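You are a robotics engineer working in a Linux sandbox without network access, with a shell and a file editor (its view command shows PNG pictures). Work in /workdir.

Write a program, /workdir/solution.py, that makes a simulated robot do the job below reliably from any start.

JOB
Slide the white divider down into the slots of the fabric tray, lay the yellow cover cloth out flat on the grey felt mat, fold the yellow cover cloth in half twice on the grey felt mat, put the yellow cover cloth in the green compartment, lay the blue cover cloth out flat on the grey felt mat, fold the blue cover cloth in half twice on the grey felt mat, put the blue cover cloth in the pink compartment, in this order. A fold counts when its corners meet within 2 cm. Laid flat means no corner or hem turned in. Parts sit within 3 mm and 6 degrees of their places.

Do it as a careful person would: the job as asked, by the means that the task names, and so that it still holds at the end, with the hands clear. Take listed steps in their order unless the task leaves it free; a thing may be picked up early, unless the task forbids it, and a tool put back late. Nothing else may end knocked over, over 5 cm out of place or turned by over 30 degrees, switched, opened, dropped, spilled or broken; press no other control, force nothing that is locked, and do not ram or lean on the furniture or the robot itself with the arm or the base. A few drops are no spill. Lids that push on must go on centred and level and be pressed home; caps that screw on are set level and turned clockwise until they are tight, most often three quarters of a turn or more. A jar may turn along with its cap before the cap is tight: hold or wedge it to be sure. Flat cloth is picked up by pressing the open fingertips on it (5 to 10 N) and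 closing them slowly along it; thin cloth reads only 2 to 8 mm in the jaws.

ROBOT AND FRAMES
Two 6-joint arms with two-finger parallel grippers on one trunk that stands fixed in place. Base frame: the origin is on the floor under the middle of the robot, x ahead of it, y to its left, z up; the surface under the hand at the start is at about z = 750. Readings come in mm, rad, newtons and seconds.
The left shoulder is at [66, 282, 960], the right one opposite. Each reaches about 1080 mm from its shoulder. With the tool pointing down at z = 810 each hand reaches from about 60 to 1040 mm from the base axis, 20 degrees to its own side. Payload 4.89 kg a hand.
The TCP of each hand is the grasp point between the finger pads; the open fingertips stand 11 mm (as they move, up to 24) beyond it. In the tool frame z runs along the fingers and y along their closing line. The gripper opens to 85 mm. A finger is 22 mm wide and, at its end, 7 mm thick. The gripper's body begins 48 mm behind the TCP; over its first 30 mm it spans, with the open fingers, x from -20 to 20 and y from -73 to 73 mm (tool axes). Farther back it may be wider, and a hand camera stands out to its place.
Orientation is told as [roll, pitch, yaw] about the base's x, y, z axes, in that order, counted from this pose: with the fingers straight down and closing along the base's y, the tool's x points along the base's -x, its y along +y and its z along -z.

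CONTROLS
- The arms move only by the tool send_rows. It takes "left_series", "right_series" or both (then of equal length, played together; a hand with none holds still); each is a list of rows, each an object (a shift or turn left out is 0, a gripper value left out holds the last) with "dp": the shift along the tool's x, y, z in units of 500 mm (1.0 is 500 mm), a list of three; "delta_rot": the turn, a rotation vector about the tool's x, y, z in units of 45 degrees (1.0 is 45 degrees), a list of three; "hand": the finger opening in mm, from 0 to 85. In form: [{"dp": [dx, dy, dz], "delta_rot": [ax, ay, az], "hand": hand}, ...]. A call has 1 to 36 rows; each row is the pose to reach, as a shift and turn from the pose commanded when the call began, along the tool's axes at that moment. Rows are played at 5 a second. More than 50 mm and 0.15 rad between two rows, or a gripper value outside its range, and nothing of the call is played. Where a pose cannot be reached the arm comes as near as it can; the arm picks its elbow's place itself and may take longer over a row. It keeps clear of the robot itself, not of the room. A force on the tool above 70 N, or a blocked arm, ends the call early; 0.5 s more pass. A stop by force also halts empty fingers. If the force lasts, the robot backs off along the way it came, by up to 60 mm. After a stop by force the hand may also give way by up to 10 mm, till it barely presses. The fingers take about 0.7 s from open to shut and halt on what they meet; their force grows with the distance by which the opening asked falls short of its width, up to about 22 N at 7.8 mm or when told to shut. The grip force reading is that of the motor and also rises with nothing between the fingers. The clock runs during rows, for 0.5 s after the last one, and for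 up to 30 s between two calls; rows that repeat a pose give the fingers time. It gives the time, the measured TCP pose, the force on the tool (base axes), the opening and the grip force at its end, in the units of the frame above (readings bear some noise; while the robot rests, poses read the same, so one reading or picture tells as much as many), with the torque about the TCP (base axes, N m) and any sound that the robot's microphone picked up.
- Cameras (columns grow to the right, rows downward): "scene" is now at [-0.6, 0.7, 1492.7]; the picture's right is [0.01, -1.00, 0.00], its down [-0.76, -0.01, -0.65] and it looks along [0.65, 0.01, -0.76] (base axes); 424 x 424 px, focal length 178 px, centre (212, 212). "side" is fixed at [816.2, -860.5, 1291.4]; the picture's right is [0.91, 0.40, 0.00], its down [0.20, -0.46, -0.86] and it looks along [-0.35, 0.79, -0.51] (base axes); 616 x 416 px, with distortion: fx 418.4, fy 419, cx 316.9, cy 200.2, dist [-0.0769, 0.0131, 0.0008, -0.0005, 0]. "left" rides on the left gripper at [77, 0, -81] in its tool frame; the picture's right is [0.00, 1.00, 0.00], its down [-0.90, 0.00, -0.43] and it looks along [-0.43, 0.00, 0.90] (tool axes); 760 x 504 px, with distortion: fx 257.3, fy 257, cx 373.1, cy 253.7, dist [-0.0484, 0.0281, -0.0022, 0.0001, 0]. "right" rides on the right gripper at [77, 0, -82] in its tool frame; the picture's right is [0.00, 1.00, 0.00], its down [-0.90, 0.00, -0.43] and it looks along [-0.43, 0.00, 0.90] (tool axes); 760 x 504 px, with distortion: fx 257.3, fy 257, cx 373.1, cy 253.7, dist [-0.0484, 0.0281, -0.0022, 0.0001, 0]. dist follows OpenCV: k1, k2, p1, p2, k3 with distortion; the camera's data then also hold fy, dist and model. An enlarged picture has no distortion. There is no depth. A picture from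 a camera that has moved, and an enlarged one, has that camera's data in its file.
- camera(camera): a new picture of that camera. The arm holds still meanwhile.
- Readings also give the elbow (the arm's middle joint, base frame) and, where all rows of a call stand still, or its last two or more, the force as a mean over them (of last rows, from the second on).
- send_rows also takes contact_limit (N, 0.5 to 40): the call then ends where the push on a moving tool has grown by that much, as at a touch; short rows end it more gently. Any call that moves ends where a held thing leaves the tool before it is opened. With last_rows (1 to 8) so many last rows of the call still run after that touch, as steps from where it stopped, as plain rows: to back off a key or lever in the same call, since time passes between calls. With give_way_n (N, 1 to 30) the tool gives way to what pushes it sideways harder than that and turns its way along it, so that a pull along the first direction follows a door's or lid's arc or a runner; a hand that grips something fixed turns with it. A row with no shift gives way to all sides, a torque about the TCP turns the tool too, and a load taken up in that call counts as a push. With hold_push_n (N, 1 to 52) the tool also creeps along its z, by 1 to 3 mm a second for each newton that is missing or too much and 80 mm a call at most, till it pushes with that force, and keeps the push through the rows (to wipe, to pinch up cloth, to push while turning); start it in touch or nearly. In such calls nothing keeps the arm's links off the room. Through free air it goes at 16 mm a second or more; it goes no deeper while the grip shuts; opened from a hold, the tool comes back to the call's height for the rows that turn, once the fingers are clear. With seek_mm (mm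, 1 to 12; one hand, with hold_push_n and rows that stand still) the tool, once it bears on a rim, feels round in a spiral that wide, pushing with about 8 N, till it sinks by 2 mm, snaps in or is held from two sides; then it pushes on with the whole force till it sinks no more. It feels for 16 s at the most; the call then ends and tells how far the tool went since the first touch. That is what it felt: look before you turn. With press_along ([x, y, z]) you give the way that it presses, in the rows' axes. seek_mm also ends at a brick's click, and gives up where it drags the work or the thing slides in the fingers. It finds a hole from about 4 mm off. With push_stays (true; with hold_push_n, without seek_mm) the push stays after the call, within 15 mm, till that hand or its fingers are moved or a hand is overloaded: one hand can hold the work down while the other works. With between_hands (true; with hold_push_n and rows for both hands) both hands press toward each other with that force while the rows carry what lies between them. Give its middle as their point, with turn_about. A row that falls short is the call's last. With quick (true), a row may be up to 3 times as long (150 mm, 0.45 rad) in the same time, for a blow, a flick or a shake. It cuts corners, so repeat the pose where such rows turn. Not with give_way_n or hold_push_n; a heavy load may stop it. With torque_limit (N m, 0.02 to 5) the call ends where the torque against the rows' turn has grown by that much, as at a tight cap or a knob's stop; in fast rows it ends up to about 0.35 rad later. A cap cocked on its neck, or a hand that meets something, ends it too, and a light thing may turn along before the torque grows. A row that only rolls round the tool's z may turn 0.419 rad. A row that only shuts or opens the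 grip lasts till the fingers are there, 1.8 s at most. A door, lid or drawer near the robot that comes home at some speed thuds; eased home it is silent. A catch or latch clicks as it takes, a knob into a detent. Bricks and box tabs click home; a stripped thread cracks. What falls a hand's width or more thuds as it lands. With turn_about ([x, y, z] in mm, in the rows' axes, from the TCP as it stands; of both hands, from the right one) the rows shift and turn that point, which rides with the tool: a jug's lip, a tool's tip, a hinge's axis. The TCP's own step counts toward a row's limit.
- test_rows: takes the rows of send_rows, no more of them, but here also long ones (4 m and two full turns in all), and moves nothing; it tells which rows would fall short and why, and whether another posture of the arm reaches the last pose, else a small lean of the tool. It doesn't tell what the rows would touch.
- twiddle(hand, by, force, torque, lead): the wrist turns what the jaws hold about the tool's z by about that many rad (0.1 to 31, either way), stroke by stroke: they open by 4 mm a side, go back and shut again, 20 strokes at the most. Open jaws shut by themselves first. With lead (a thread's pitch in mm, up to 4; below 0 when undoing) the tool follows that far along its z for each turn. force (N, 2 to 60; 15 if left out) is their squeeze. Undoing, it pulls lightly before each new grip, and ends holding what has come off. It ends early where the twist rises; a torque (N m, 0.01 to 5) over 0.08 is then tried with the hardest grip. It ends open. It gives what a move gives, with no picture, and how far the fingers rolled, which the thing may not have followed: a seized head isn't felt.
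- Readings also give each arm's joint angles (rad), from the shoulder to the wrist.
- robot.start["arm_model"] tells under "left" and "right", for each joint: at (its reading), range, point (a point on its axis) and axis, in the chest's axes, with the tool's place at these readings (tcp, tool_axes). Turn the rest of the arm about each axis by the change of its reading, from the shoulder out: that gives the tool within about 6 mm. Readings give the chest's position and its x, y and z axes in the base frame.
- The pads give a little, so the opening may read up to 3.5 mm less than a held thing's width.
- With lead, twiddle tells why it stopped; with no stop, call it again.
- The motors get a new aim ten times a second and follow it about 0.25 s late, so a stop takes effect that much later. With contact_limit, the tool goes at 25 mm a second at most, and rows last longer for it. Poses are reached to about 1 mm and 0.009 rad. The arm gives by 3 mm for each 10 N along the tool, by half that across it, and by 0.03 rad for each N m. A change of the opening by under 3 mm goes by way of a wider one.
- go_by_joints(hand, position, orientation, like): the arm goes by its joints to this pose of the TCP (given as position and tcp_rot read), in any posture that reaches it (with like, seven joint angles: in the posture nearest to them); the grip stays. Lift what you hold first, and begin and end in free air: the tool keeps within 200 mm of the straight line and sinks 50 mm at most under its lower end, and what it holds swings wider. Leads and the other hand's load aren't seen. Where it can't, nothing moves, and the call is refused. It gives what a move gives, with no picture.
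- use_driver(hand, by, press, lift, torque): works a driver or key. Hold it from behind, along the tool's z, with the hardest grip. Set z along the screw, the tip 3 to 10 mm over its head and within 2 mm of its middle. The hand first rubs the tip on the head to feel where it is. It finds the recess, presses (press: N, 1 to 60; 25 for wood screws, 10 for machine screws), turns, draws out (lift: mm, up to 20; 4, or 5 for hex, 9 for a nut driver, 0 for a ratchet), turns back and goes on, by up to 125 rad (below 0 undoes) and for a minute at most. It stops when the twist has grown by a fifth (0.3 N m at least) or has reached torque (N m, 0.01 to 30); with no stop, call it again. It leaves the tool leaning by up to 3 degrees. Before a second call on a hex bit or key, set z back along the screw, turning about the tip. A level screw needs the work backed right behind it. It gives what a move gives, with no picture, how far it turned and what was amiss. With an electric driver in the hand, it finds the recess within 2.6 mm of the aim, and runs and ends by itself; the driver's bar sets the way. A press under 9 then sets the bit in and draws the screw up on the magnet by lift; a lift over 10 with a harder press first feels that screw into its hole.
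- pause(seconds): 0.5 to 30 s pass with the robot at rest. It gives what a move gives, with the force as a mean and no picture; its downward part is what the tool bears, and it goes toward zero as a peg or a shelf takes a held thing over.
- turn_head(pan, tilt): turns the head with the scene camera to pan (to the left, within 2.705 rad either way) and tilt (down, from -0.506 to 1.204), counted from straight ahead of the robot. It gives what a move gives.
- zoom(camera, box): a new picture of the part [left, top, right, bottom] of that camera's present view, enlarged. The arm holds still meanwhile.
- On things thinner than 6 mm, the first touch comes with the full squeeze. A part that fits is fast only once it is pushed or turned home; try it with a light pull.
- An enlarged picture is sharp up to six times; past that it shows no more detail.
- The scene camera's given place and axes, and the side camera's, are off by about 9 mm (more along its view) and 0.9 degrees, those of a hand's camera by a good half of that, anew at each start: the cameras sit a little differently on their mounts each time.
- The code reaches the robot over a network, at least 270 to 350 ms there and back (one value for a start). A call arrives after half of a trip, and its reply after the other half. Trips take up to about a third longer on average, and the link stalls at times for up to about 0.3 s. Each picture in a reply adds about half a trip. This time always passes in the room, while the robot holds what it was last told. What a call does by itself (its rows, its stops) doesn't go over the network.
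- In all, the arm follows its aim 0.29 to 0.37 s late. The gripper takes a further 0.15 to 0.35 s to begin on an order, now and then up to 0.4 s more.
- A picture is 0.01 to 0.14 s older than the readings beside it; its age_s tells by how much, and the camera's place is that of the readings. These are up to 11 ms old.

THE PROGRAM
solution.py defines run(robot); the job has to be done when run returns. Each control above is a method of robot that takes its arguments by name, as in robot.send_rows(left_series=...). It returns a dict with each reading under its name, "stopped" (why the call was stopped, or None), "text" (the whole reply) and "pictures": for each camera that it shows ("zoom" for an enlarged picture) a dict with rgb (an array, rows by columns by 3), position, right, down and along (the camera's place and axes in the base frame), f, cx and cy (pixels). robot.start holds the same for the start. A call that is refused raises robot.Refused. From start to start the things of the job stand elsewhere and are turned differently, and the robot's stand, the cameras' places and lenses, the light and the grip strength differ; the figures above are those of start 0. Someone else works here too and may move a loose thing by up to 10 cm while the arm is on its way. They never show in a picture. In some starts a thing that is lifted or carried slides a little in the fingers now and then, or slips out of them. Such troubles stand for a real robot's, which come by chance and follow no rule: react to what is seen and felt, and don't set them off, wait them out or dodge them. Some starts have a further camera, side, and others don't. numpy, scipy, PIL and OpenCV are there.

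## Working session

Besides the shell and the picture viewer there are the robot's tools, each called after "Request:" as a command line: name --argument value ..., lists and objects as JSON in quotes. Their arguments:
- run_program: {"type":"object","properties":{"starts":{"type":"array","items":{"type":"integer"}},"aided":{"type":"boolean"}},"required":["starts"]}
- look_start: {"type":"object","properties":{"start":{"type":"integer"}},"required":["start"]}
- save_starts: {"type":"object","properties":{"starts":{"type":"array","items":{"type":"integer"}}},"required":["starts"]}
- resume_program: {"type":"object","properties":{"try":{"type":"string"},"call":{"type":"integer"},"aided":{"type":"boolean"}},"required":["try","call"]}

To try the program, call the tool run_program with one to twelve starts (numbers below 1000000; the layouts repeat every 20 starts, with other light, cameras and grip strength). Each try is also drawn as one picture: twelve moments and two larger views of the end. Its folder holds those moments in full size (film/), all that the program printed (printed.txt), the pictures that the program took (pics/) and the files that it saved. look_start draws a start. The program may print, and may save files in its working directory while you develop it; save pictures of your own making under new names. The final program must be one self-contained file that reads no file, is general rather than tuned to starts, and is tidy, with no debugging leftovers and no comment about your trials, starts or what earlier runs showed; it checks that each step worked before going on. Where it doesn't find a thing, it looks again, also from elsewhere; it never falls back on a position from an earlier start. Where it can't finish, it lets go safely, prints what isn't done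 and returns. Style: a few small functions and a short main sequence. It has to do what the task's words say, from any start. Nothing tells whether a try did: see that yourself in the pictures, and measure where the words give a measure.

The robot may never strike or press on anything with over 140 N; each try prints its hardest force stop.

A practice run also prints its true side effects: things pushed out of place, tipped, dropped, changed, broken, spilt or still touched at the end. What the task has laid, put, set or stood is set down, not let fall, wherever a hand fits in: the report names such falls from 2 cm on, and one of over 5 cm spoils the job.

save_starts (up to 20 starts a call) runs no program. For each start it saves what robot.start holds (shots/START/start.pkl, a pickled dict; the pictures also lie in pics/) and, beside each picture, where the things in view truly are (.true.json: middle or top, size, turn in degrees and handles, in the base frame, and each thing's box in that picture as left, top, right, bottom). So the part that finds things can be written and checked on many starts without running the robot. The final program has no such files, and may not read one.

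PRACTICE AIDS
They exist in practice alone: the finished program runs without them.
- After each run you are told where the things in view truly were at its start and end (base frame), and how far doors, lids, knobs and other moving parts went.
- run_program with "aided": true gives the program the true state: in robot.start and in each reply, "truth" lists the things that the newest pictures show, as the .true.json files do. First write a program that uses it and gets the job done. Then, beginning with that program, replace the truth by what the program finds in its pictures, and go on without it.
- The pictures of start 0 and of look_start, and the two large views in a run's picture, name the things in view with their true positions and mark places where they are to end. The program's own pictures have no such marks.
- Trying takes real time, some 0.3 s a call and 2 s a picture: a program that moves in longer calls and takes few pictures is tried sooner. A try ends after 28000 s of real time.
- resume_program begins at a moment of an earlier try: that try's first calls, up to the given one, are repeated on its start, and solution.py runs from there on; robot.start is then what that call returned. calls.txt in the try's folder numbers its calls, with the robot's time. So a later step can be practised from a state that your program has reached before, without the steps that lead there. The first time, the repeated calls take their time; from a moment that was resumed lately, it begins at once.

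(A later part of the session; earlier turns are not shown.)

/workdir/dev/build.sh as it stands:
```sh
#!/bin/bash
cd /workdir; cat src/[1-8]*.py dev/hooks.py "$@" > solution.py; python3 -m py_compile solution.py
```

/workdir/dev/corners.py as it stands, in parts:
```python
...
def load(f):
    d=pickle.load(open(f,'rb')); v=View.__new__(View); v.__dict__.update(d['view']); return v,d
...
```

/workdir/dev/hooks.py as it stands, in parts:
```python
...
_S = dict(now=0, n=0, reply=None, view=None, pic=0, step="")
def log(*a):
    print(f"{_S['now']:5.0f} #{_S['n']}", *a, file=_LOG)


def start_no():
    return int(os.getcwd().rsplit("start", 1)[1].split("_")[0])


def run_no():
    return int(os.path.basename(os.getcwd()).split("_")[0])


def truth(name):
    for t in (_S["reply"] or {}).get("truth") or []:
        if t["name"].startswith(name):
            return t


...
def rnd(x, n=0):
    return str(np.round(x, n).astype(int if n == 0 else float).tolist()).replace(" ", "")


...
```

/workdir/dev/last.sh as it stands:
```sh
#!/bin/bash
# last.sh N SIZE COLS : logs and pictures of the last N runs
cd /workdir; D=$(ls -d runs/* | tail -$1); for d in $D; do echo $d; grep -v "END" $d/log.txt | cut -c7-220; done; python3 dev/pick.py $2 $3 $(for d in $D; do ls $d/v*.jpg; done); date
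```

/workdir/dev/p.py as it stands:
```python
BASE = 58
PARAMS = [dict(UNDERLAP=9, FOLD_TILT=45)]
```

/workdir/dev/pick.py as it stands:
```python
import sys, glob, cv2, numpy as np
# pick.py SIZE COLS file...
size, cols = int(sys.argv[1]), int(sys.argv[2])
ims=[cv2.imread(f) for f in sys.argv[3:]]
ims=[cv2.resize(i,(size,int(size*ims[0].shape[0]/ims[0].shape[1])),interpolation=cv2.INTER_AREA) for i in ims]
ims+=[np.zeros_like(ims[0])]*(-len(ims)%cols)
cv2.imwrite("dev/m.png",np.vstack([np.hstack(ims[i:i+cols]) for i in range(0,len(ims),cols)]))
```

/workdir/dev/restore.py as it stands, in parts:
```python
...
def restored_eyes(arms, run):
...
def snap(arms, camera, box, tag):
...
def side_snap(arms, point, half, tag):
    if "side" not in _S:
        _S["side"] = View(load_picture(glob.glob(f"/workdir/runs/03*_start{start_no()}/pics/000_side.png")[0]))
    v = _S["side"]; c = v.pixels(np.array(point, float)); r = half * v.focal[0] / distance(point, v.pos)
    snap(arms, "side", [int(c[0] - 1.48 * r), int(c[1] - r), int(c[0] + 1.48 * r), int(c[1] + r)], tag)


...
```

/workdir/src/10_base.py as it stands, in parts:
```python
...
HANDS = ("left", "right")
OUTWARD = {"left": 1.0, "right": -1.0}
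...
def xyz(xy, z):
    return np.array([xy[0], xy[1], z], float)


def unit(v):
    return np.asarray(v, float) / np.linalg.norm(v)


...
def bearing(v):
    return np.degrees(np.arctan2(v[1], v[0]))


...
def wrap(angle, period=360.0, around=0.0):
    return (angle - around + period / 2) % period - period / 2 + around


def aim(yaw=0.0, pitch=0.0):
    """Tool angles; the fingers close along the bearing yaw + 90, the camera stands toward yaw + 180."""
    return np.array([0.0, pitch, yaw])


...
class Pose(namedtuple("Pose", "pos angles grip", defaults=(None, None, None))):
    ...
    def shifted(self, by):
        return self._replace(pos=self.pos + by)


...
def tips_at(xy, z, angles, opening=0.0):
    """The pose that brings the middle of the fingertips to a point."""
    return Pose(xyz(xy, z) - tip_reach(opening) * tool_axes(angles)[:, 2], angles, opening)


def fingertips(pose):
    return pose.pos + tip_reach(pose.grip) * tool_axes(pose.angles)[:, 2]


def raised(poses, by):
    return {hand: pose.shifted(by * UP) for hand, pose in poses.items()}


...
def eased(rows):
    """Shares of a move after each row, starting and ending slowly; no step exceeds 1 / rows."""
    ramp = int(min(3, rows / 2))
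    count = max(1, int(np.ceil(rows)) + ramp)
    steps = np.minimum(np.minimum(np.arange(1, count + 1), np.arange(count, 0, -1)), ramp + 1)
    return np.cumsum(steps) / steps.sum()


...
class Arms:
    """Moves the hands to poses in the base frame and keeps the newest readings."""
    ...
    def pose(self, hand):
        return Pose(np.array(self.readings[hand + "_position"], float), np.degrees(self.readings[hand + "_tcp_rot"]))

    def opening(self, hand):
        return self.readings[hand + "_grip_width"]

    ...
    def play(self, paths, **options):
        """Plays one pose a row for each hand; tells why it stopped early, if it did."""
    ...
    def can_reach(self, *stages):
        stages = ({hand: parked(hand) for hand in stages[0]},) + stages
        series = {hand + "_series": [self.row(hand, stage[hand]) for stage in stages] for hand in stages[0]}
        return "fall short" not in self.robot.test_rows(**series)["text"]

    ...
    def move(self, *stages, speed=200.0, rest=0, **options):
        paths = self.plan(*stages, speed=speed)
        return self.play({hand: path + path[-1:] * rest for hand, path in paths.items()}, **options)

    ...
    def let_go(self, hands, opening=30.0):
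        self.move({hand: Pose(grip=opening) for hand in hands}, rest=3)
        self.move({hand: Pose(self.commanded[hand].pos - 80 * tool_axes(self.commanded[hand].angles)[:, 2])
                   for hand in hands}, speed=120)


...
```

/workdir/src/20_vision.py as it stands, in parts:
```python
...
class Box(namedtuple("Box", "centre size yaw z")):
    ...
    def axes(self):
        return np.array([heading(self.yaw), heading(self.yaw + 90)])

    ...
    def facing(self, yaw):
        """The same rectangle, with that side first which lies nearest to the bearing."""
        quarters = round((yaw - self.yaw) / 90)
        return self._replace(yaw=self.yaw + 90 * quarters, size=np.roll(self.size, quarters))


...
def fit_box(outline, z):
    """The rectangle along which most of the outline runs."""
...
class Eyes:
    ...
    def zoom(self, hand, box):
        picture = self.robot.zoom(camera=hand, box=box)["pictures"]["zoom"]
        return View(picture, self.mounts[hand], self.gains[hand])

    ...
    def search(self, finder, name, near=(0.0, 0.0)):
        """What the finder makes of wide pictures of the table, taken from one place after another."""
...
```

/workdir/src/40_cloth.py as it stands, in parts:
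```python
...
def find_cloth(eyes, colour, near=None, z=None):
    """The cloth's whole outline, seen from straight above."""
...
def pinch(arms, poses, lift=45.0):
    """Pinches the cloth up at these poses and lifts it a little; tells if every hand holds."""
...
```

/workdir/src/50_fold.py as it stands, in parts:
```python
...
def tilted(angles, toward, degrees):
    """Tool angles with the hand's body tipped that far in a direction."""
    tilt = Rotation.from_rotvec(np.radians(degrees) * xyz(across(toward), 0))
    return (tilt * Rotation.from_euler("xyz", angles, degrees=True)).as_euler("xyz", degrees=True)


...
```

View /workdir/dev/m.png

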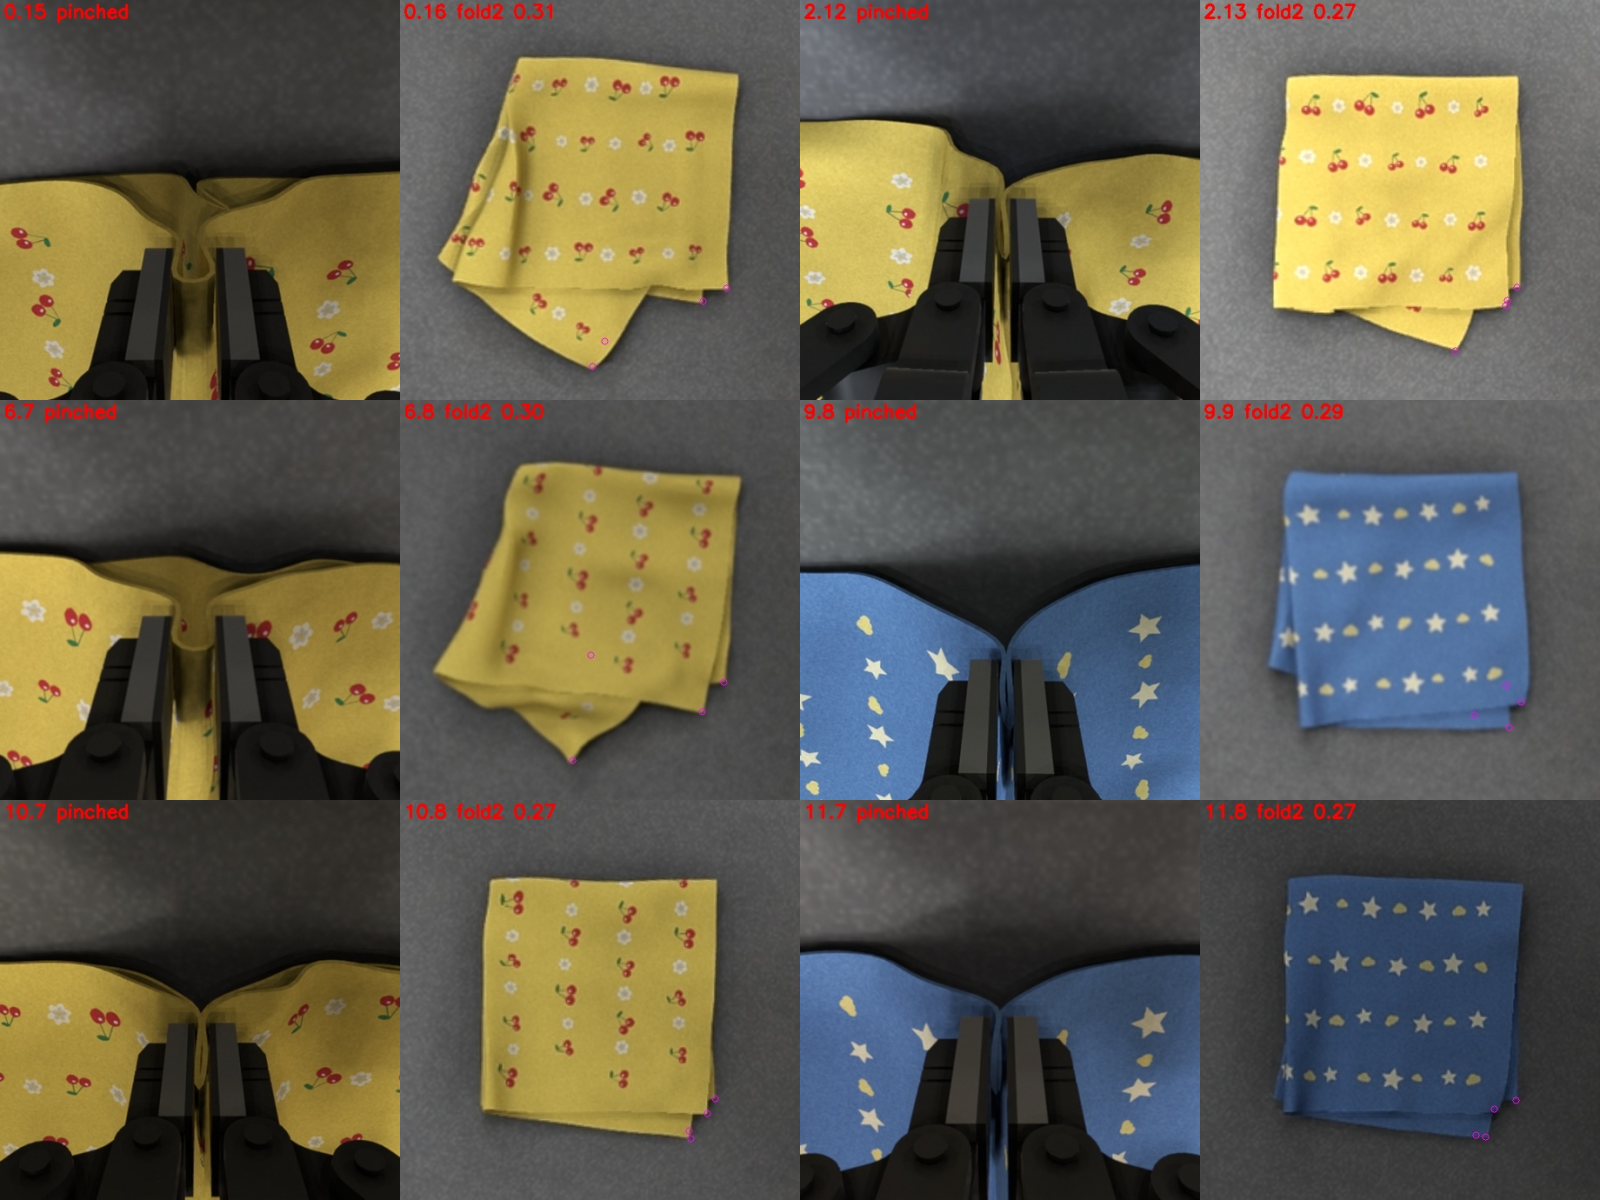

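```bash
cd /workdir; cat > dev/h0.py <<'EOF'

STATES = {2: ("049_start2", "035_start2", 1)}
def half_state(arms):
    k = start_no()
    if k in STATES and not globals().get("USE059"):
        run_, eyes_run, n = STATES[k]
    else:
        run_ = eyes_run = f"059_start{k}"
        n = [int(re.search(r"SEEN v(\d+)", l).group(1)) for l in open(f"/workdir/runs/{run_}/log.txt") if "after fold1" in l][0]
    d = pickle.load(open(f"/workdir/runs/{run_}/v{n:02d}.pkl", "rb"))
    _S["colour"] = d["colour"]
    return restored_eyes(arms, eyes_run), d["colour"], d["o"], d["tc"]

def tell(arms, tag, hand="left", box=(213, 130, 533, 400), pic=True):
    if pic: snap(arms, hand, box, tag)
    else: arms.robot.zoom(camera=hand, box=[100, 30, 660, 400])
    t = truth(_S["colour"])
    tip = fingertips(arms.pose("left")._replace(grip=0))
    log("CORNERS", tag, "tip", rnd(tip - [625, 0, 754]), t and rnd(np.array(t["own_corners"]) - [625, 0, 754]), "w", arms.opening("left"), arms.opening("right"))
EOF
cat > dev/h1.py <<'EOF'

MODE, END, DEPTH, OPEN, LEAN, TILT, OVER, SKEW, REL = "flip", 1, 18, 60, -15, 35, 0, 45, 16

@guarded
def run(robot):
    globals().update(PARAMS[run_no() - BASE]); log("PARAMS", PARAMS[run_no() - BASE])
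    arms = Arms(robot); eyes, colour, outline, tc0 = half_state(arms); mat = eyes.mat; _S["step"] = "fold2"
    log("HALF", rnd(tc0 - [625, 0, 754]))
    box = fit_box(outline, mat.z).facing(0); out = END * box.axes[0]
    starts, spots = {}, {}
    for h in HANDS:
        side = OUTWARD[h] * box.axes[1]
        tip = box.centre + out * box.size[0] / 2 + side * box.size[1] / 2
        inward = -np.cos(np.radians(SKEW)) * out - np.sin(np.radians(SKEW)) * side
        spots[h] = tip + DEPTH * unit(-out - side)
        starts[h] = tips_at(spots[h], mat.z + 6, aim(bearing(inward), LEAN), OPEN)
    log("REACH", arms.can_reach(raised(starts, 80), starts))
    if not pinch(arms, starts, lift=20): return
    tell(arms, "pinched"); snap(arms, "right", (213, 130, 533, 400), "right")
    r = box.size[0] / 2 - DEPTH * 0.707
    if MODE == "flip":
        def at(t):
            run_ = (2 * r + OVER) * (1 - np.cos(np.pi * t)) / 2
            z = np.interp(t, [0, 1], [24, REL]) + 0.62 * r * np.sin(np.pi * t)
            return {h: tips_at(spots[h] - out * run_, mat.z + z, unwrapped(tilted(starts[h].angles, -out, TILT * min(1, 1.3 * t)), starts[h].angles)) for h in HANDS}
        rows = [at(t) for t in eased(24)]
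        arms.play({h: [r_[h] for r_ in rows[:14]] for h in HANDS}); side_snap(arms, xyz(box.centre, 800), 130, "mid")
        arms.play({h: [r_[h] for r_ in rows[14:]] for h in HANDS})
    else:
        L = box.size[0] - DEPTH * 0.707
        def at(s, z):
            return {h: tips_at(spots[h] - r * out + s * out, mat.z + z, starts[h].angles) for h in HANDS}
        arms.move(at(r + 20, 150), at(r + 60, L + 25), speed=130, rest=4)
        tell(arms, "hang", pic=False); side_snap(arms, xyz(box.centre + (r + 60) * out, 890), 150, "hang")
        arms.move(at(r + 60, L + 2), at(r - 20, L - 30), at(-25, r - 5), speed=80)
        tell(arms, "bottom", box=(100, 30, 660, 500)); side_snap(arms, xyz(box.centre, 800), 130, "bottom")
        tc = np.array(truth(colour)["own_corners"]); low = tc[np.argsort(tc[:, 2])[:2], :2].mean(0)
        off = low - (box.centre + out * box.size[0] / 2 + box.axes[1] * box.size[1] / 2); log("OFF", rnd(off))
        def sh(p, f): return {h: q.shifted(xyz(f * off, 0)) for h, q in p.items()}
        arms.move(sh(at(0.45 * r, 0.62 * r), 0.7), sh(at(r + OVER, REL), 1), speed=80)
    tell(arms, "laid"); side_snap(arms, xyz(box.centre - (out if MODE == "flip" else -out) * 70, 770), 90, "laid")
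    arms.let_go(HANDS, 26)
    o = find_cloth(eyes, colour, mat.centre)
    side_snap(arms, xyz(o.mean(0), 760), 80, "end")

def unwrapped(angles, near):
    return wrap(angles, 360, near)
EOF
cat > dev/t.sh <<'EOF'
#!/bin/bash
# t.sh FILE 'dict(...), dict(...)' : one parameter set for each of the next runs
cd /workdir; N=$(ls runs | tail -1 | cut -c1-3); echo "BASE = $((10#$N + 1))
PARAMS = [$2]" > dev/p.py; dev/build.sh dev/restore.py dev/h0.py dev/$1.py dev/p.py
EOF
dev/t.sh h1 'dict(), dict(MODE="slay", END=-1)'; ls runs | tail -3
```

```text
059_start7
059_start8
059_start9
```

Request:
resume_program --try "049_start2" --call 133 --aided true

```text
start 2: the program ran to its end; ended at 400 s after 18 calls; force stops 0; side effects: none; picture: runs/060_start2/film.png
truly, at the start (base frame, mm): white divider middle [615.0, -475.0, 779.0], turned -13.0 degrees; yellow cover cloth middle [556.0, 307.0, 767.0], its own corners [[517.0, 301.0, 752.0], [540.0, 397.0, 751.0], [505.0, 247.0, 774.0], [600.0, 181.0, 751.0]], 27% lying open; grey felt mat top [625.0, -15.0, 754.0], turned -90.0 degrees; green compartment top [723.0, -315.0, 757.0], turned -90.0 degrees; blue cover cloth middle [750.0, 308.0, 766.0], its own corners [[645.0, 335.0, 751.0], [712.0, 268.0, 751.0], [785.0, 182.0, 751.0], [804.0, 389.0, 751.0]], 35% lying open; pink compartment top [544.0, -315.0, 757.0], turned -90.0 degrees; fabric tray middle [633.0, -315.0, 770.0], turned -90.0 degrees; slotted stand middle [615.0, -475.0, 760.0], turned -103.0 degrees; light switch rocker middle [1036.0, 200.0, 1143.0], turned to 7.0 degrees (shut -7.0, open 7.0)
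truly, at the end (base frame, mm): white divider middle [632.0, -315.0, 780.0], turned -90.0 degrees; yellow cover cloth middle [545.0, -56.0, 761.0], its own corners [[493.0, 9.0, 757.0], [495.0, 10.0, 755.0], [591.0, -54.0, 776.0], [461.0, 2.0, 765.0]], 25% lying open; grey felt mat top [625.0, -15.0, 754.0], turned -90.0 degrees; green compartment top [722.0, -315.0, 757.0], turned -90.0 degrees; blue cover cloth middle [750.0, 308.0, 766.0], its own corners [[645.0, 335.0, 751.0], [712.0, 268.0, 751.0], [785.0, 182.0, 751.0], [804.0, 389.0, 751.0]], 35% lying open; pink compartment top [543.0, -315.0, 757.0], turned -90.0 degrees; fabric tray middle [633.0, -315.0, 770.0], turned -90.0 degrees
truly, parts that move: light switch rocker turns from -7 (shut) to 7 (open) degrees: 7 at the start, 7 to 7 on the way, 7 at the end
```

Request:
resume_program --try "049_start2" --call 133 --aided true

```text
start 2: the program ran to its end; ended at 407 s after 22 calls; force stops 0; side effects: none; picture: runs/061_start2/film.png
truly, at the start (base frame, mm): white divider middle [615.0, -475.0, 779.0], turned -13.0 degrees; yellow cover cloth middle [556.0, 307.0, 767.0], its own corners [[517.0, 301.0, 752.0], [540.0, 397.0, 751.0], [505.0, 247.0, 774.0], [600.0, 181.0, 751.0]], 27% lying open; grey felt mat top [625.0, -15.0, 754.0], turned -90.0 degrees; green compartment top [723.0, -315.0, 757.0], turned -90.0 degrees; blue cover cloth middle [750.0, 308.0, 766.0], its own corners [[645.0, 335.0, 751.0], [712.0, 268.0, 751.0], [785.0, 182.0, 751.0], [804.0, 389.0, 751.0]], 35% lying open; pink compartment top [544.0, -315.0, 757.0], turned -90.0 degrees; fabric tray middle [633.0, -315.0, 770.0], turned -90.0 degrees; slotted stand middle [615.0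, -475.0, 760.0], turned -103.0 degrees; light switch rocker middle [1036.0, 200.0, 1143.0], turned to 7.0 degrees (shut -7.0, open 7.0)
truly, at the end (base frame, mm): white divider middle [632.0, -315.0, 780.0], turned -90.0 degrees; yellow cover cloth middle [556.0, -92.0, 769.0], its own corners [[489.0, -49.0, 755.0], [598.0, -132.0, 777.0], [457.0, -107.0, 755.0], [532.0, 22.0, 765.0]], 28% lying open; grey felt mat top [625.0, -15.0, 754.0], turned -90.0 degrees; green compartment top [722.0, -315.0, 757.0], turned -90.0 degrees; blue cover cloth middle [750.0, 308.0, 766.0], its own corners [[645.0, 335.0, 751.0], [712.0, 268.0, 751.0], [785.0, 182.0, 751.0], [804.0, 389.0, 751.0]], 35% lying open; pink compartment top [543.0, -315.0, 757.0], turned -90.0 degrees; fabric tray middle [633.0, -315.0, 770.0], turned -90.0 degrees
truly, parts that move: light switch rocker turns from -7 (shut) to 7 (open) degrees: 7 at the start, 7 to 7 on the way, 7 at the end
```

```bash
cd /workdir; dev/last.sh 2 320 5
```

```text
runs/060_start2
#0 PARAMS {}
#0 HALF [[-137,12,14],[-137,10,4],[140,11,4],[138,14,3]]
#1 REACH False
#6 PINCH fold2 True l[755,6]y-135o60 w2.6 g3 r[755,-114]y135o60 w3.8 g7
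#7 CORNERS pinched tip [125,3,15] [[-132,12,14],[-134,10,6],[141,5,7],[127,5,26]] w 2.6 3.8
#12 CORNERS laid tip [-124,2,15] [[-132,9,2],[-130,10,1],[-35,-55,24],[-130,3,24]] w 1.7 2.6
#17 SEEN v6 yellow after fold2 A=0.25 box[144,141] around[151,145] short[2,8,15,5] dent-14 | open 0.25 top 786 SPREAD 142 flat142 [[-17,17,7],[-15,18,5],[81,-46,26],[-49,10,15]]
runs/061_start2
#0 HALF [[-137,12,14],[-137,10,4],[140,11,4],[138,14,3]]
#1 REACH True
#6 PINCH fold2 True l[498,6]y-45o60 w2.7 g7 r[498,-114]y45o60 w2.2 g6
#7 CORNERS pinched tip [-122,2,16] [[-134,13,17],[-134,8,11],[139,10,6],[129,17,1]] w 2.7 2.2
#10 CORNERS hang tip [-182,1,282] [[-193,12,284],[-193,-140,169],[-172,-82,16],[-181,-14,46]] w 2.7 2.2
#13 CORNERS bottom tip [27,3,121] [[16,14,122],[-19,-158,26],[-167,-102,1],[-95,22,10]] w 2.7 2.2
#14 OFF [6,-55]
#16 CORNERS laid tip [-118,-53,16] [[-129,-43,18],[-30,-134,24],[-169,-105,1],[-93,22,12]] w 2.7 2.9
#21 SEEN v8 yellow after fold2 A=0.27 box[191,122] around[197,166] short[33,13,40,2] dent-36 | open 0.28 top 802 SPREAD 168 flat168 [[-30,18,5],[79,-66,27],[-62,-40,5],[13,88,15]]
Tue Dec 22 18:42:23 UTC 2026
```

View /workdir/dev/m.png

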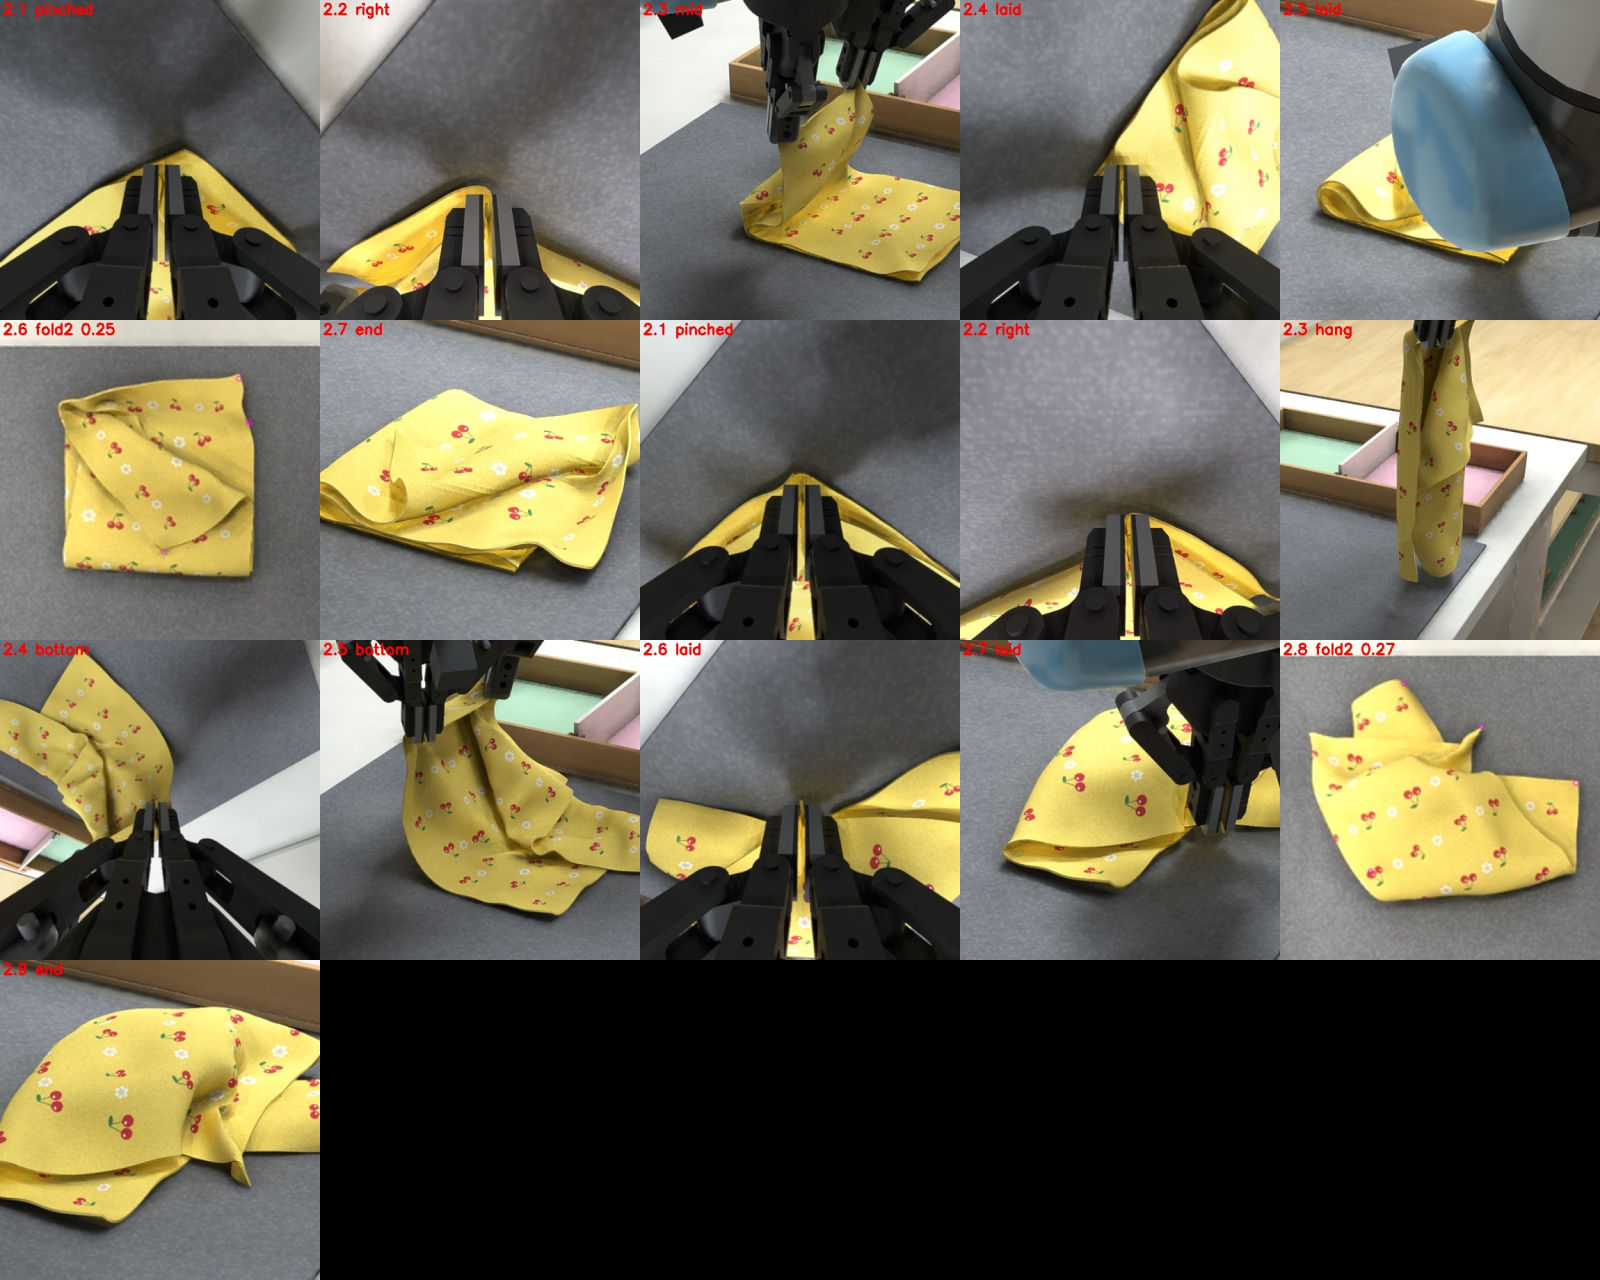

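```bash
cd /workdir; cat > dev/h1.py <<'EOF'

END, DEPTH, OPEN, LEAN, TILT, OVER, SKEW, REL, RDEPTH, RLEAN, ARC, PICS = 1, 20, 64, 0, 30, -20, 45, 20, 16, -15, 0.62, 1

@guarded
def run(robot):
    globals().update(PARAMS[run_no() - BASE]); log("PARAMS", PARAMS[run_no() - BASE])
    arms = Arms(robot); eyes, colour, outline, tc0 = half_state(arms); mat = eyes.mat; _S["step"] = "fold2"
    log("HALF", rnd(tc0 - [625, 0, 754]))
    box = fit_box(outline, mat.z).facing(0); out = END * box.axes[0]
    starts, spots = {}, {}
    for h, depth, lean in zip(HANDS, (DEPTH, RDEPTH), (LEAN, RLEAN)):
        side = OUTWARD[h] * box.axes[1]
        tip = box.centre + out * box.size[0] / 2 + side * box.size[1] / 2
        inward = -np.cos(np.radians(SKEW)) * out - np.sin(np.radians(SKEW)) * side
        spots[h] = tip + depth * unit(-out - side)
        starts[h] = tips_at(spots[h], mat.z + 6, aim(bearing(inward), lean), OPEN)
    away = unwrapped(tilted(starts["right"].angles, -box.axes[1], 12), starts["right"].angles)
    arms.move(raised({"left": starts["left"].shifted([0, 90, 0]), "right": starts["right"]}, 80))
    if not pinch(arms, {"right": starts["right"]}, lift=10): return
    starts["right"] = tips_at(spots["right"], mat.z + 10, away)
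    arms.move({"right": starts["right"]})
    if not pinch(arms, {"left": starts["left"]}, lift=15): return
    tell(arms, "pinched")
    if PICS: snap(arms, "right", (213, 130, 533, 400), "right")
    r = box.size[0] / 2 - DEPTH * 0.707
    def at(t):
        run_ = (2 * r + OVER) * (1 - np.cos(np.pi * t)) / 2
        z = np.interp(t, [0, 1], [24, REL]) + ARC * r * np.sin(np.pi * t)
        return {h: tips_at(spots[h] - out * run_, mat.z + z, unwrapped(tilted(starts[h].angles, -out, TILT * min(1, 1.3 * t)), starts[h].angles)) for h in HANDS}
    rows = [at(t) for t in eased(24)]
    arms.play({h: [r_[h] for r_ in rows] for h in HANDS})
    tell(arms, "laid")
    arms.let_go(HANDS, 26)
    o = find_cloth(eyes, colour, mat.centre)
    side_snap(arms, xyz(o.mean(0), 760), 80, "end")

def unwrapped(angles, near):
    return wrap(angles, 360, near)
EOF
dev/t.sh h1 'dict(), dict(DEPTH=26, OPEN=70, TILT=0, OVER=-25)'
```

```text
(no output)
```

Request:
resume_program --try "049_start2" --call 133 --aided true

```text
start 2: the program ran to its end; ended at 415 s after 22 calls; force stops 0; side effects: none; picture: runs/062_start2/film.png
truly, at the start (base frame, mm): white divider middle [615.0, -475.0, 779.0], turned -13.0 degrees; yellow cover cloth middle [556.0, 307.0, 767.0], its own corners [[517.0, 301.0, 752.0], [540.0, 397.0, 751.0], [505.0, 247.0, 774.0], [600.0, 181.0, 751.0]], 27% lying open; grey felt mat top [625.0, -15.0, 754.0], turned -90.0 degrees; green compartment top [723.0, -315.0, 757.0], turned -90.0 degrees; blue cover cloth middle [750.0, 308.0, 766.0], its own corners [[645.0, 335.0, 751.0], [712.0, 268.0, 751.0], [785.0, 182.0, 751.0], [804.0, 389.0, 751.0]], 35% lying open; pink compartment top [544.0, -315.0, 757.0], turned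 -90.0 degrees; fabric tray middle [633.0, -315.0, 770.0], turned -90.0 degrees; slotted stand middle [615.0, -475.0, 760.0], turned -103.0 degrees; light switch rocker middle [1036.0, 200.0, 1143.0], turned to 7.0 degrees (shut -7.0, open 7.0)
truly, at the end (base frame, mm): white divider middle [632.0, -315.0, 780.0], turned -90.0 degrees; yellow cover cloth middle [547.0, -51.0, 762.0], its own corners [[506.0, 20.0, 761.0], [505.0, 17.0, 755.0], [538.0, 4.0, 782.0], [512.0, 9.0, 794.0]], 23% lying open; grey felt mat top [625.0, -15.0, 754.0], turned -90.0 degrees; green compartment top [722.0, -315.0, 757.0], turned -90.0 degrees; blue cover cloth middle [750.0, 308.0, 766.0], its own corners [[645.0, 335.0, 751.0], [712.0, 268.0, 751.0], [785.0, 182.0, 751.0], [804.0, 389.0, 751.0]], 35% lying open; pink compartment top [543.0, -315.0, 757.0], turned -90.0 degrees; fabric tray middle [633.0, -315.0, 770.0], turned -90.0 degrees
truly, parts that move: light switch rocker turns from -7 (shut) to 7 (open) degrees: 7 at the start, 7 to 7 on the way, 7 at the end
```

Request:
resume_program --try "049_start2" --call 133 --aided true

```text
start 2: the program ran to its end; ended at 418 s after 22 calls; force stops 0; side effects: none; picture: runs/063_start2/film.png
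truly, at the start (base frame, mm): white divider middle [615.0, -475.0, 779.0], turned -13.0 degrees; yellow cover cloth middle [556.0, 307.0, 767.0], its own corners [[517.0, 301.0, 752.0], [540.0, 397.0, 751.0], [505.0, 247.0, 774.0], [600.0, 181.0, 751.0]], 27% lying open; grey felt mat top [625.0, -15.0, 754.0], turned -90.0 degrees; green compartment top [723.0, -315.0, 757.0], turned -90.0 degrees; blue cover cloth middle [750.0, 308.0, 766.0], its own corners [[645.0, 335.0, 751.0], [712.0, 268.0, 751.0], [785.0, 182.0, 751.0], [804.0, 389.0, 751.0]], 35% lying open; pink compartment top [544.0, -315.0, 757.0], turned -90.0 degrees; fabric tray middle [633.0, -315.0, 770.0], turned -90.0 degrees; slotted stand middle [615.0, -475.0, 760.0], turned -103.0 degrees; light switch rocker middle [1036.0, 200.0, 1143.0], turned to 7.0 degrees (shut -7.0, open 7.0)
truly, at the end (base frame, mm): white divider middle [632.0, -315.0, 780.0], turned -90.0 degrees; yellow cover cloth middle [549.0, -52.0, 761.0], its own corners [[507.0, 18.0, 760.0], [508.0, 18.0, 755.0], [552.0, 5.0, 768.0], [542.0, 10.0, 771.0]], 22% lying open; grey felt mat top [625.0, -15.0, 754.0], turned -90.0 degrees; green compartment top [722.0, -315.0, 757.0], turned -90.0 degrees; blue cover cloth middle [750.0, 308.0, 766.0], its own corners [[645.0, 335.0, 751.0], [712.0, 268.0, 751.0], [785.0, 182.0, 751.0], [804.0, 389.0, 751.0]], 35% lying open; pink compartment top [543.0, -315.0, 757.0], turned -90.0 degrees; fabric tray middle [633.0, -315.0, 770.0], turned -90.0 degrees
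truly, parts that move: light switch rocker turns from -7 (shut) to 7 (open) degrees: 7 at the start, 7 to 7 on the way, 7 at the end
```

```bash
cd /workdir; dev/last.sh 2 300 5
```

```text
runs/062_start2
#0 PARAMS {}
#0 HALF [[-137,12,14],[-137,10,4],[140,11,4],[138,14,3]]
#6 PINCH fold2 True r[756,-115]y135o64 w2.9 g6
#13 PINCH fold2 True l[750,1]y-135o64 w2.8 g21
#14 CORNERS pinched tip [123,1,9] [[-123,17,14],[-124,15,5],[133,10,8],[132,9,15]] w 2.8 2.9
#17 CORNERS laid tip [-101,1,20] [[-118,17,12],[-120,17,1],[-93,10,24],[-97,10,30]] w 2.8 3.2
#21 SEEN v4 yellow after fold2 A=0.22 box[138,119] around[141,133] short[9,5,3,3] dent-7 | open 0.23 top 794 SPREAD 45 flat36 [[-9,8,11],[-10,4,5],[23,-8,32],[-3,-4,44]]
runs/063_start2
#0 PARAMS {'DEPTH': 26, 'OPEN': 70, 'TILT': 0, 'OVER': -25}
#0 HALF [[-137,12,14],[-137,10,4],[140,11,4],[138,14,3]]
#6 PINCH fold2 True r[756,-115]y135o70 w3.2 g3
#13 PINCH fold2 True l[746,-3]y-135o70 w5.3 g5
#14 CORNERS pinched tip [119,-2,7] [[-121,18,14],[-122,16,5],[138,7,8],[128,5,21]] w 5.3 3.3
#17 CORNERS laid tip [-93,-1,19] [[-117,17,9],[-117,17,1],[-77,8,9],[-84,9,24]] w 4.8 3.3
#21 SEEN v4 yellow after fold2 A=0.21 box[141,115] around[144,119] short[7,2,4,4] dent-5 | open 0.22 top 783 SPREAD 48 flat47 [[-20,5,10],[-19,5,5],[25,-8,18],[15,-3,21]]
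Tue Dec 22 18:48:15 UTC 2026
```

View /workdir/dev/m.png

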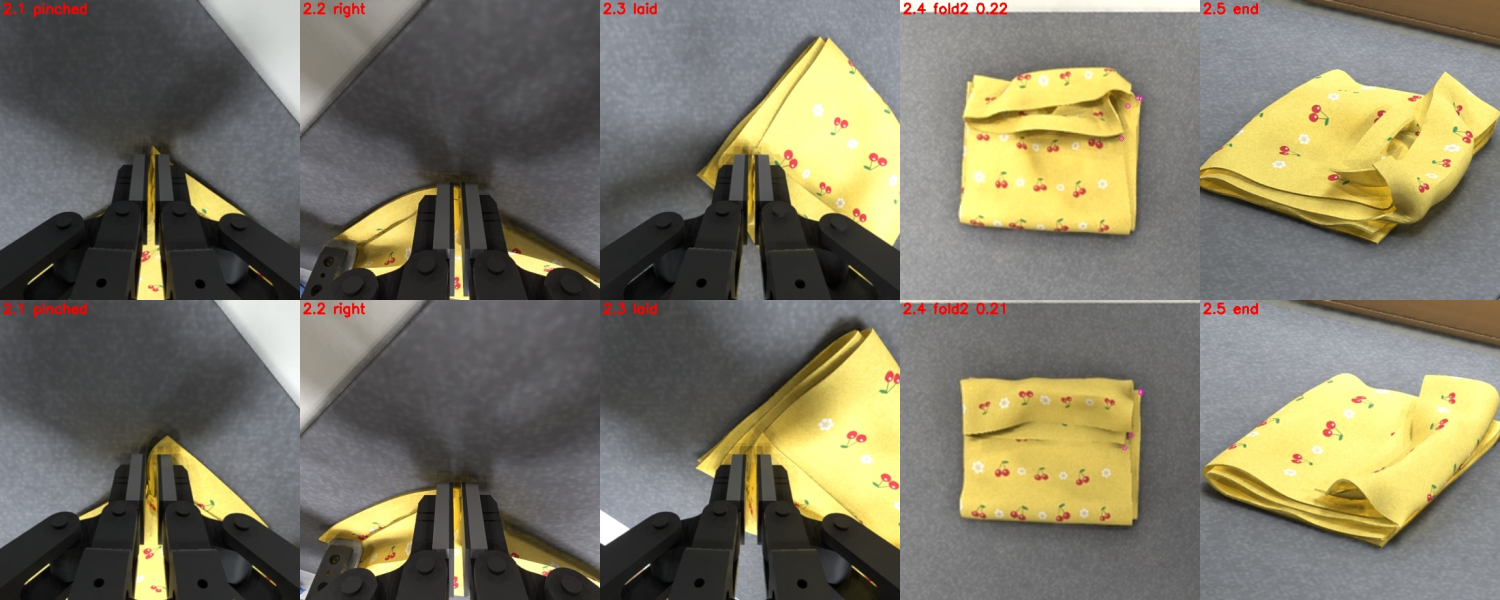

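```bash
cd /workdir; cat > dev/h2.py <<'EOF'

END, DEPTH, OPEN, LEAN, OVER, SKEW, REL, RDEPTH, RLEAN, PICS, BACK = -1, 20, 64, 0, 0, 45, 16, 18, -12, 1, 25

def unwrapped(angles, near):
    return wrap(angles, 360, near)

@guarded
def run(robot):
    globals().update(PARAMS[run_no() - BASE]); log("PARAMS", PARAMS[run_no() - BASE])
    arms = Arms(robot); eyes, colour, outline, tc0 = half_state(arms); mat = eyes.mat; _S["step"] = "fold2"
    log("HALF", rnd(tc0 - [625, 0, 754]))
    box = fit_box(outline, mat.z).facing(0); out = END * box.axes[0]
    starts, spots = {}, {}
    for h, depth, lean in zip(HANDS, (DEPTH, RDEPTH), (LEAN, RLEAN)):
        side = OUTWARD[h] * box.axes[1]
        tip = box.centre + out * box.size[0] / 2 + side * box.size[1] / 2
        inward = -np.cos(np.radians(SKEW)) * out - np.sin(np.radians(SKEW)) * side
        spots[h] = tip + depth * unit(-out - side)
        starts[h] = tips_at(spots[h], mat.z + 6, aim(bearing(inward), lean), OPEN)
    away = unwrapped(tilted(starts["right"].angles, -box.axes[1], 12), starts["right"].angles)
    arms.move(raised({"left": starts["left"].shifted([0, 90, 0]), "right": starts["right"]}, 80))
    if not pinch(arms, {"right": starts["right"]}, lift=10): return
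    starts["right"] = tips_at(spots["right"], mat.z + 10, away)
    arms.move({"right": starts["right"]})
    if not pinch(arms, {"left": starts["left"]}, lift=15): return
    tell(arms, "pinched")
    r = box.size[0] / 2 - DEPTH * 0.707
    L = box.size[0] - DEPTH * 0.707
    def at(s, z):
        return {h: tips_at(spots[h] - r * out + s * out + [0, 40], mat.z + z, starts[h].angles) for h in HANDS}
    arms.move(at(r + 20, 150), at(r + 60, L + 25), speed=130, rest=4)
    tell(arms, "hang", pic=False); side_snap(arms, xyz(box.centre + (r + 60) * out + [0, 40], 890), 150, "hang")
    arms.move(at(r + 60, L - 8), at(r - 20, L - 45), at(-BACK, r - 5), speed=80)
    tell(arms, "bottom", box=(100, 30, 660, 500)); side_snap(arms, xyz(box.centre + [0, 40], 800), 130, "bottom")
    tc = np.array(truth(colour)["own_corners"]); low = tc[np.argsort(tc[:, 2])[:2], :2].mean(0)
    off = low - (box.centre + out * box.size[0] / 2 + box.axes[1] * box.size[1] / 2 + [0, 40]); log("OFF", rnd(off))
    def sh(p, f): return {h: q.shifted(xyz(f * off, 0)) for h, q in p.items()}
    arms.move(sh(at(0.45 * r, 0.62 * r), 0.7), sh(at(r + OVER, REL), 1), speed=80)
    tell(arms, "laid")
    arms.let_go(HANDS, 26)
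    o = find_cloth(eyes, colour, mat.centre)
    side_snap(arms, xyz(o.mean(0), 760), 80, "end")
EOF
dev/t.sh h2 'dict()'
```

```text
(no output)
```

Request:
resume_program --try "049_start2" --call 133 --aided true

```text
start 2: the program ran to its end; ended at 419 s after 27 calls; force stops 0; side effects: none; picture: runs/064_start2/film.png
truly, at the start (base frame, mm): white divider middle [615.0, -475.0, 779.0], turned -13.0 degrees; yellow cover cloth middle [556.0, 307.0, 767.0], its own corners [[517.0, 301.0, 752.0], [540.0, 397.0, 751.0], [505.0, 247.0, 774.0], [600.0, 181.0, 751.0]], 27% lying open; grey felt mat top [625.0, -15.0, 754.0], turned -90.0 degrees; green compartment top [723.0, -315.0, 757.0], turned -90.0 degrees; blue cover cloth middle [750.0, 308.0, 766.0], its own corners [[645.0, 335.0, 751.0], [712.0, 268.0, 751.0], [785.0, 182.0, 751.0], [804.0, 389.0, 751.0]], 35% lying open; pink compartment top [544.0, -315.0, 757.0], turned -90.0 degrees; fabric tray middle [633.0, -315.0, 770.0], turned -90.0 degrees; slotted stand middle [615.0, -475.0, 760.0], turned -103.0 degrees; light switch rocker middle [1036.0, 200.0, 1143.0], turned to 7.0 degrees (shut -7.0, open 7.0)
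truly, at the end (base frame, mm): white divider middle [632.0, -315.0, 780.0], turned -90.0 degrees; yellow cover cloth middle [557.0, -54.0, 762.0], its own corners [[508.0, -13.0, 761.0], [509.0, -8.0, 759.0], [475.0, -9.0, 755.0], [506.0, 18.0, 762.0]], 27% lying open; grey felt mat top [625.0, -15.0, 754.0], turned -90.0 degrees; green compartment top [722.0, -315.0, 757.0], turned -90.0 degrees; blue cover cloth middle [750.0, 308.0, 766.0], its own corners [[645.0, 335.0, 751.0], [712.0, 268.0, 751.0], [785.0, 182.0, 751.0], [804.0, 389.0, 751.0]], 35% lying open; pink compartment top [543.0, -315.0, 757.0], turned -90.0 degrees; fabric tray middle [633.0, -315.0, 770.0], turned -90.0 degrees
truly, parts that move: light switch rocker turns from -7 (shut) to 7 (open) degrees: 7 at the start, 7 to 7 on the way, 7 at the end
```

```bash
cd /workdir; dev/last.sh 1 340 4
```

```text
runs/064_start2
#0 PARAMS {}
#0 HALF [[-137,12,14],[-137,10,4],[140,11,4],[138,14,3]]
#6 PINCH fold2 True r[499,-113]y45o64 w2.8 g19
#13 PINCH fold2 True l[502,1]y-45o64 w2.1 g6
#14 CORNERS pinched tip [-123,0,11] [[-118,-5,18],[-122,0,12],[137,9,4],[133,12,3]] w 2.1 2.8
#16 CORNERS hang tip [-183,41,282] [[-177,36,290],[-182,40,283],[-158,-13,33],[-170,6,44]] w 2.1 2.8
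#19 CORNERS bottom tip [26,42,114] [[32,37,121],[27,41,115],[-151,-12,1],[-119,17,9]] w 2.1 2.8
#20 OFF [2,-52]
#22 CORNERS laid tip [-121,-12,12] [[-116,-17,19],[-120,-13,13],[-149,-11,1],[-119,17,9]] w 2.1 2.8
#26 SEEN v6 yellow after fold2 A=0.26 box[148,139] around[156,147] short[7,6,17,1] dent-14 | open 0.27 top 791 SPREAD 42 flat41 [[8,-10,11],[10,-5,9],[-24,-6,5],[6,21,12]]
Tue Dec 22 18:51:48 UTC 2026
```

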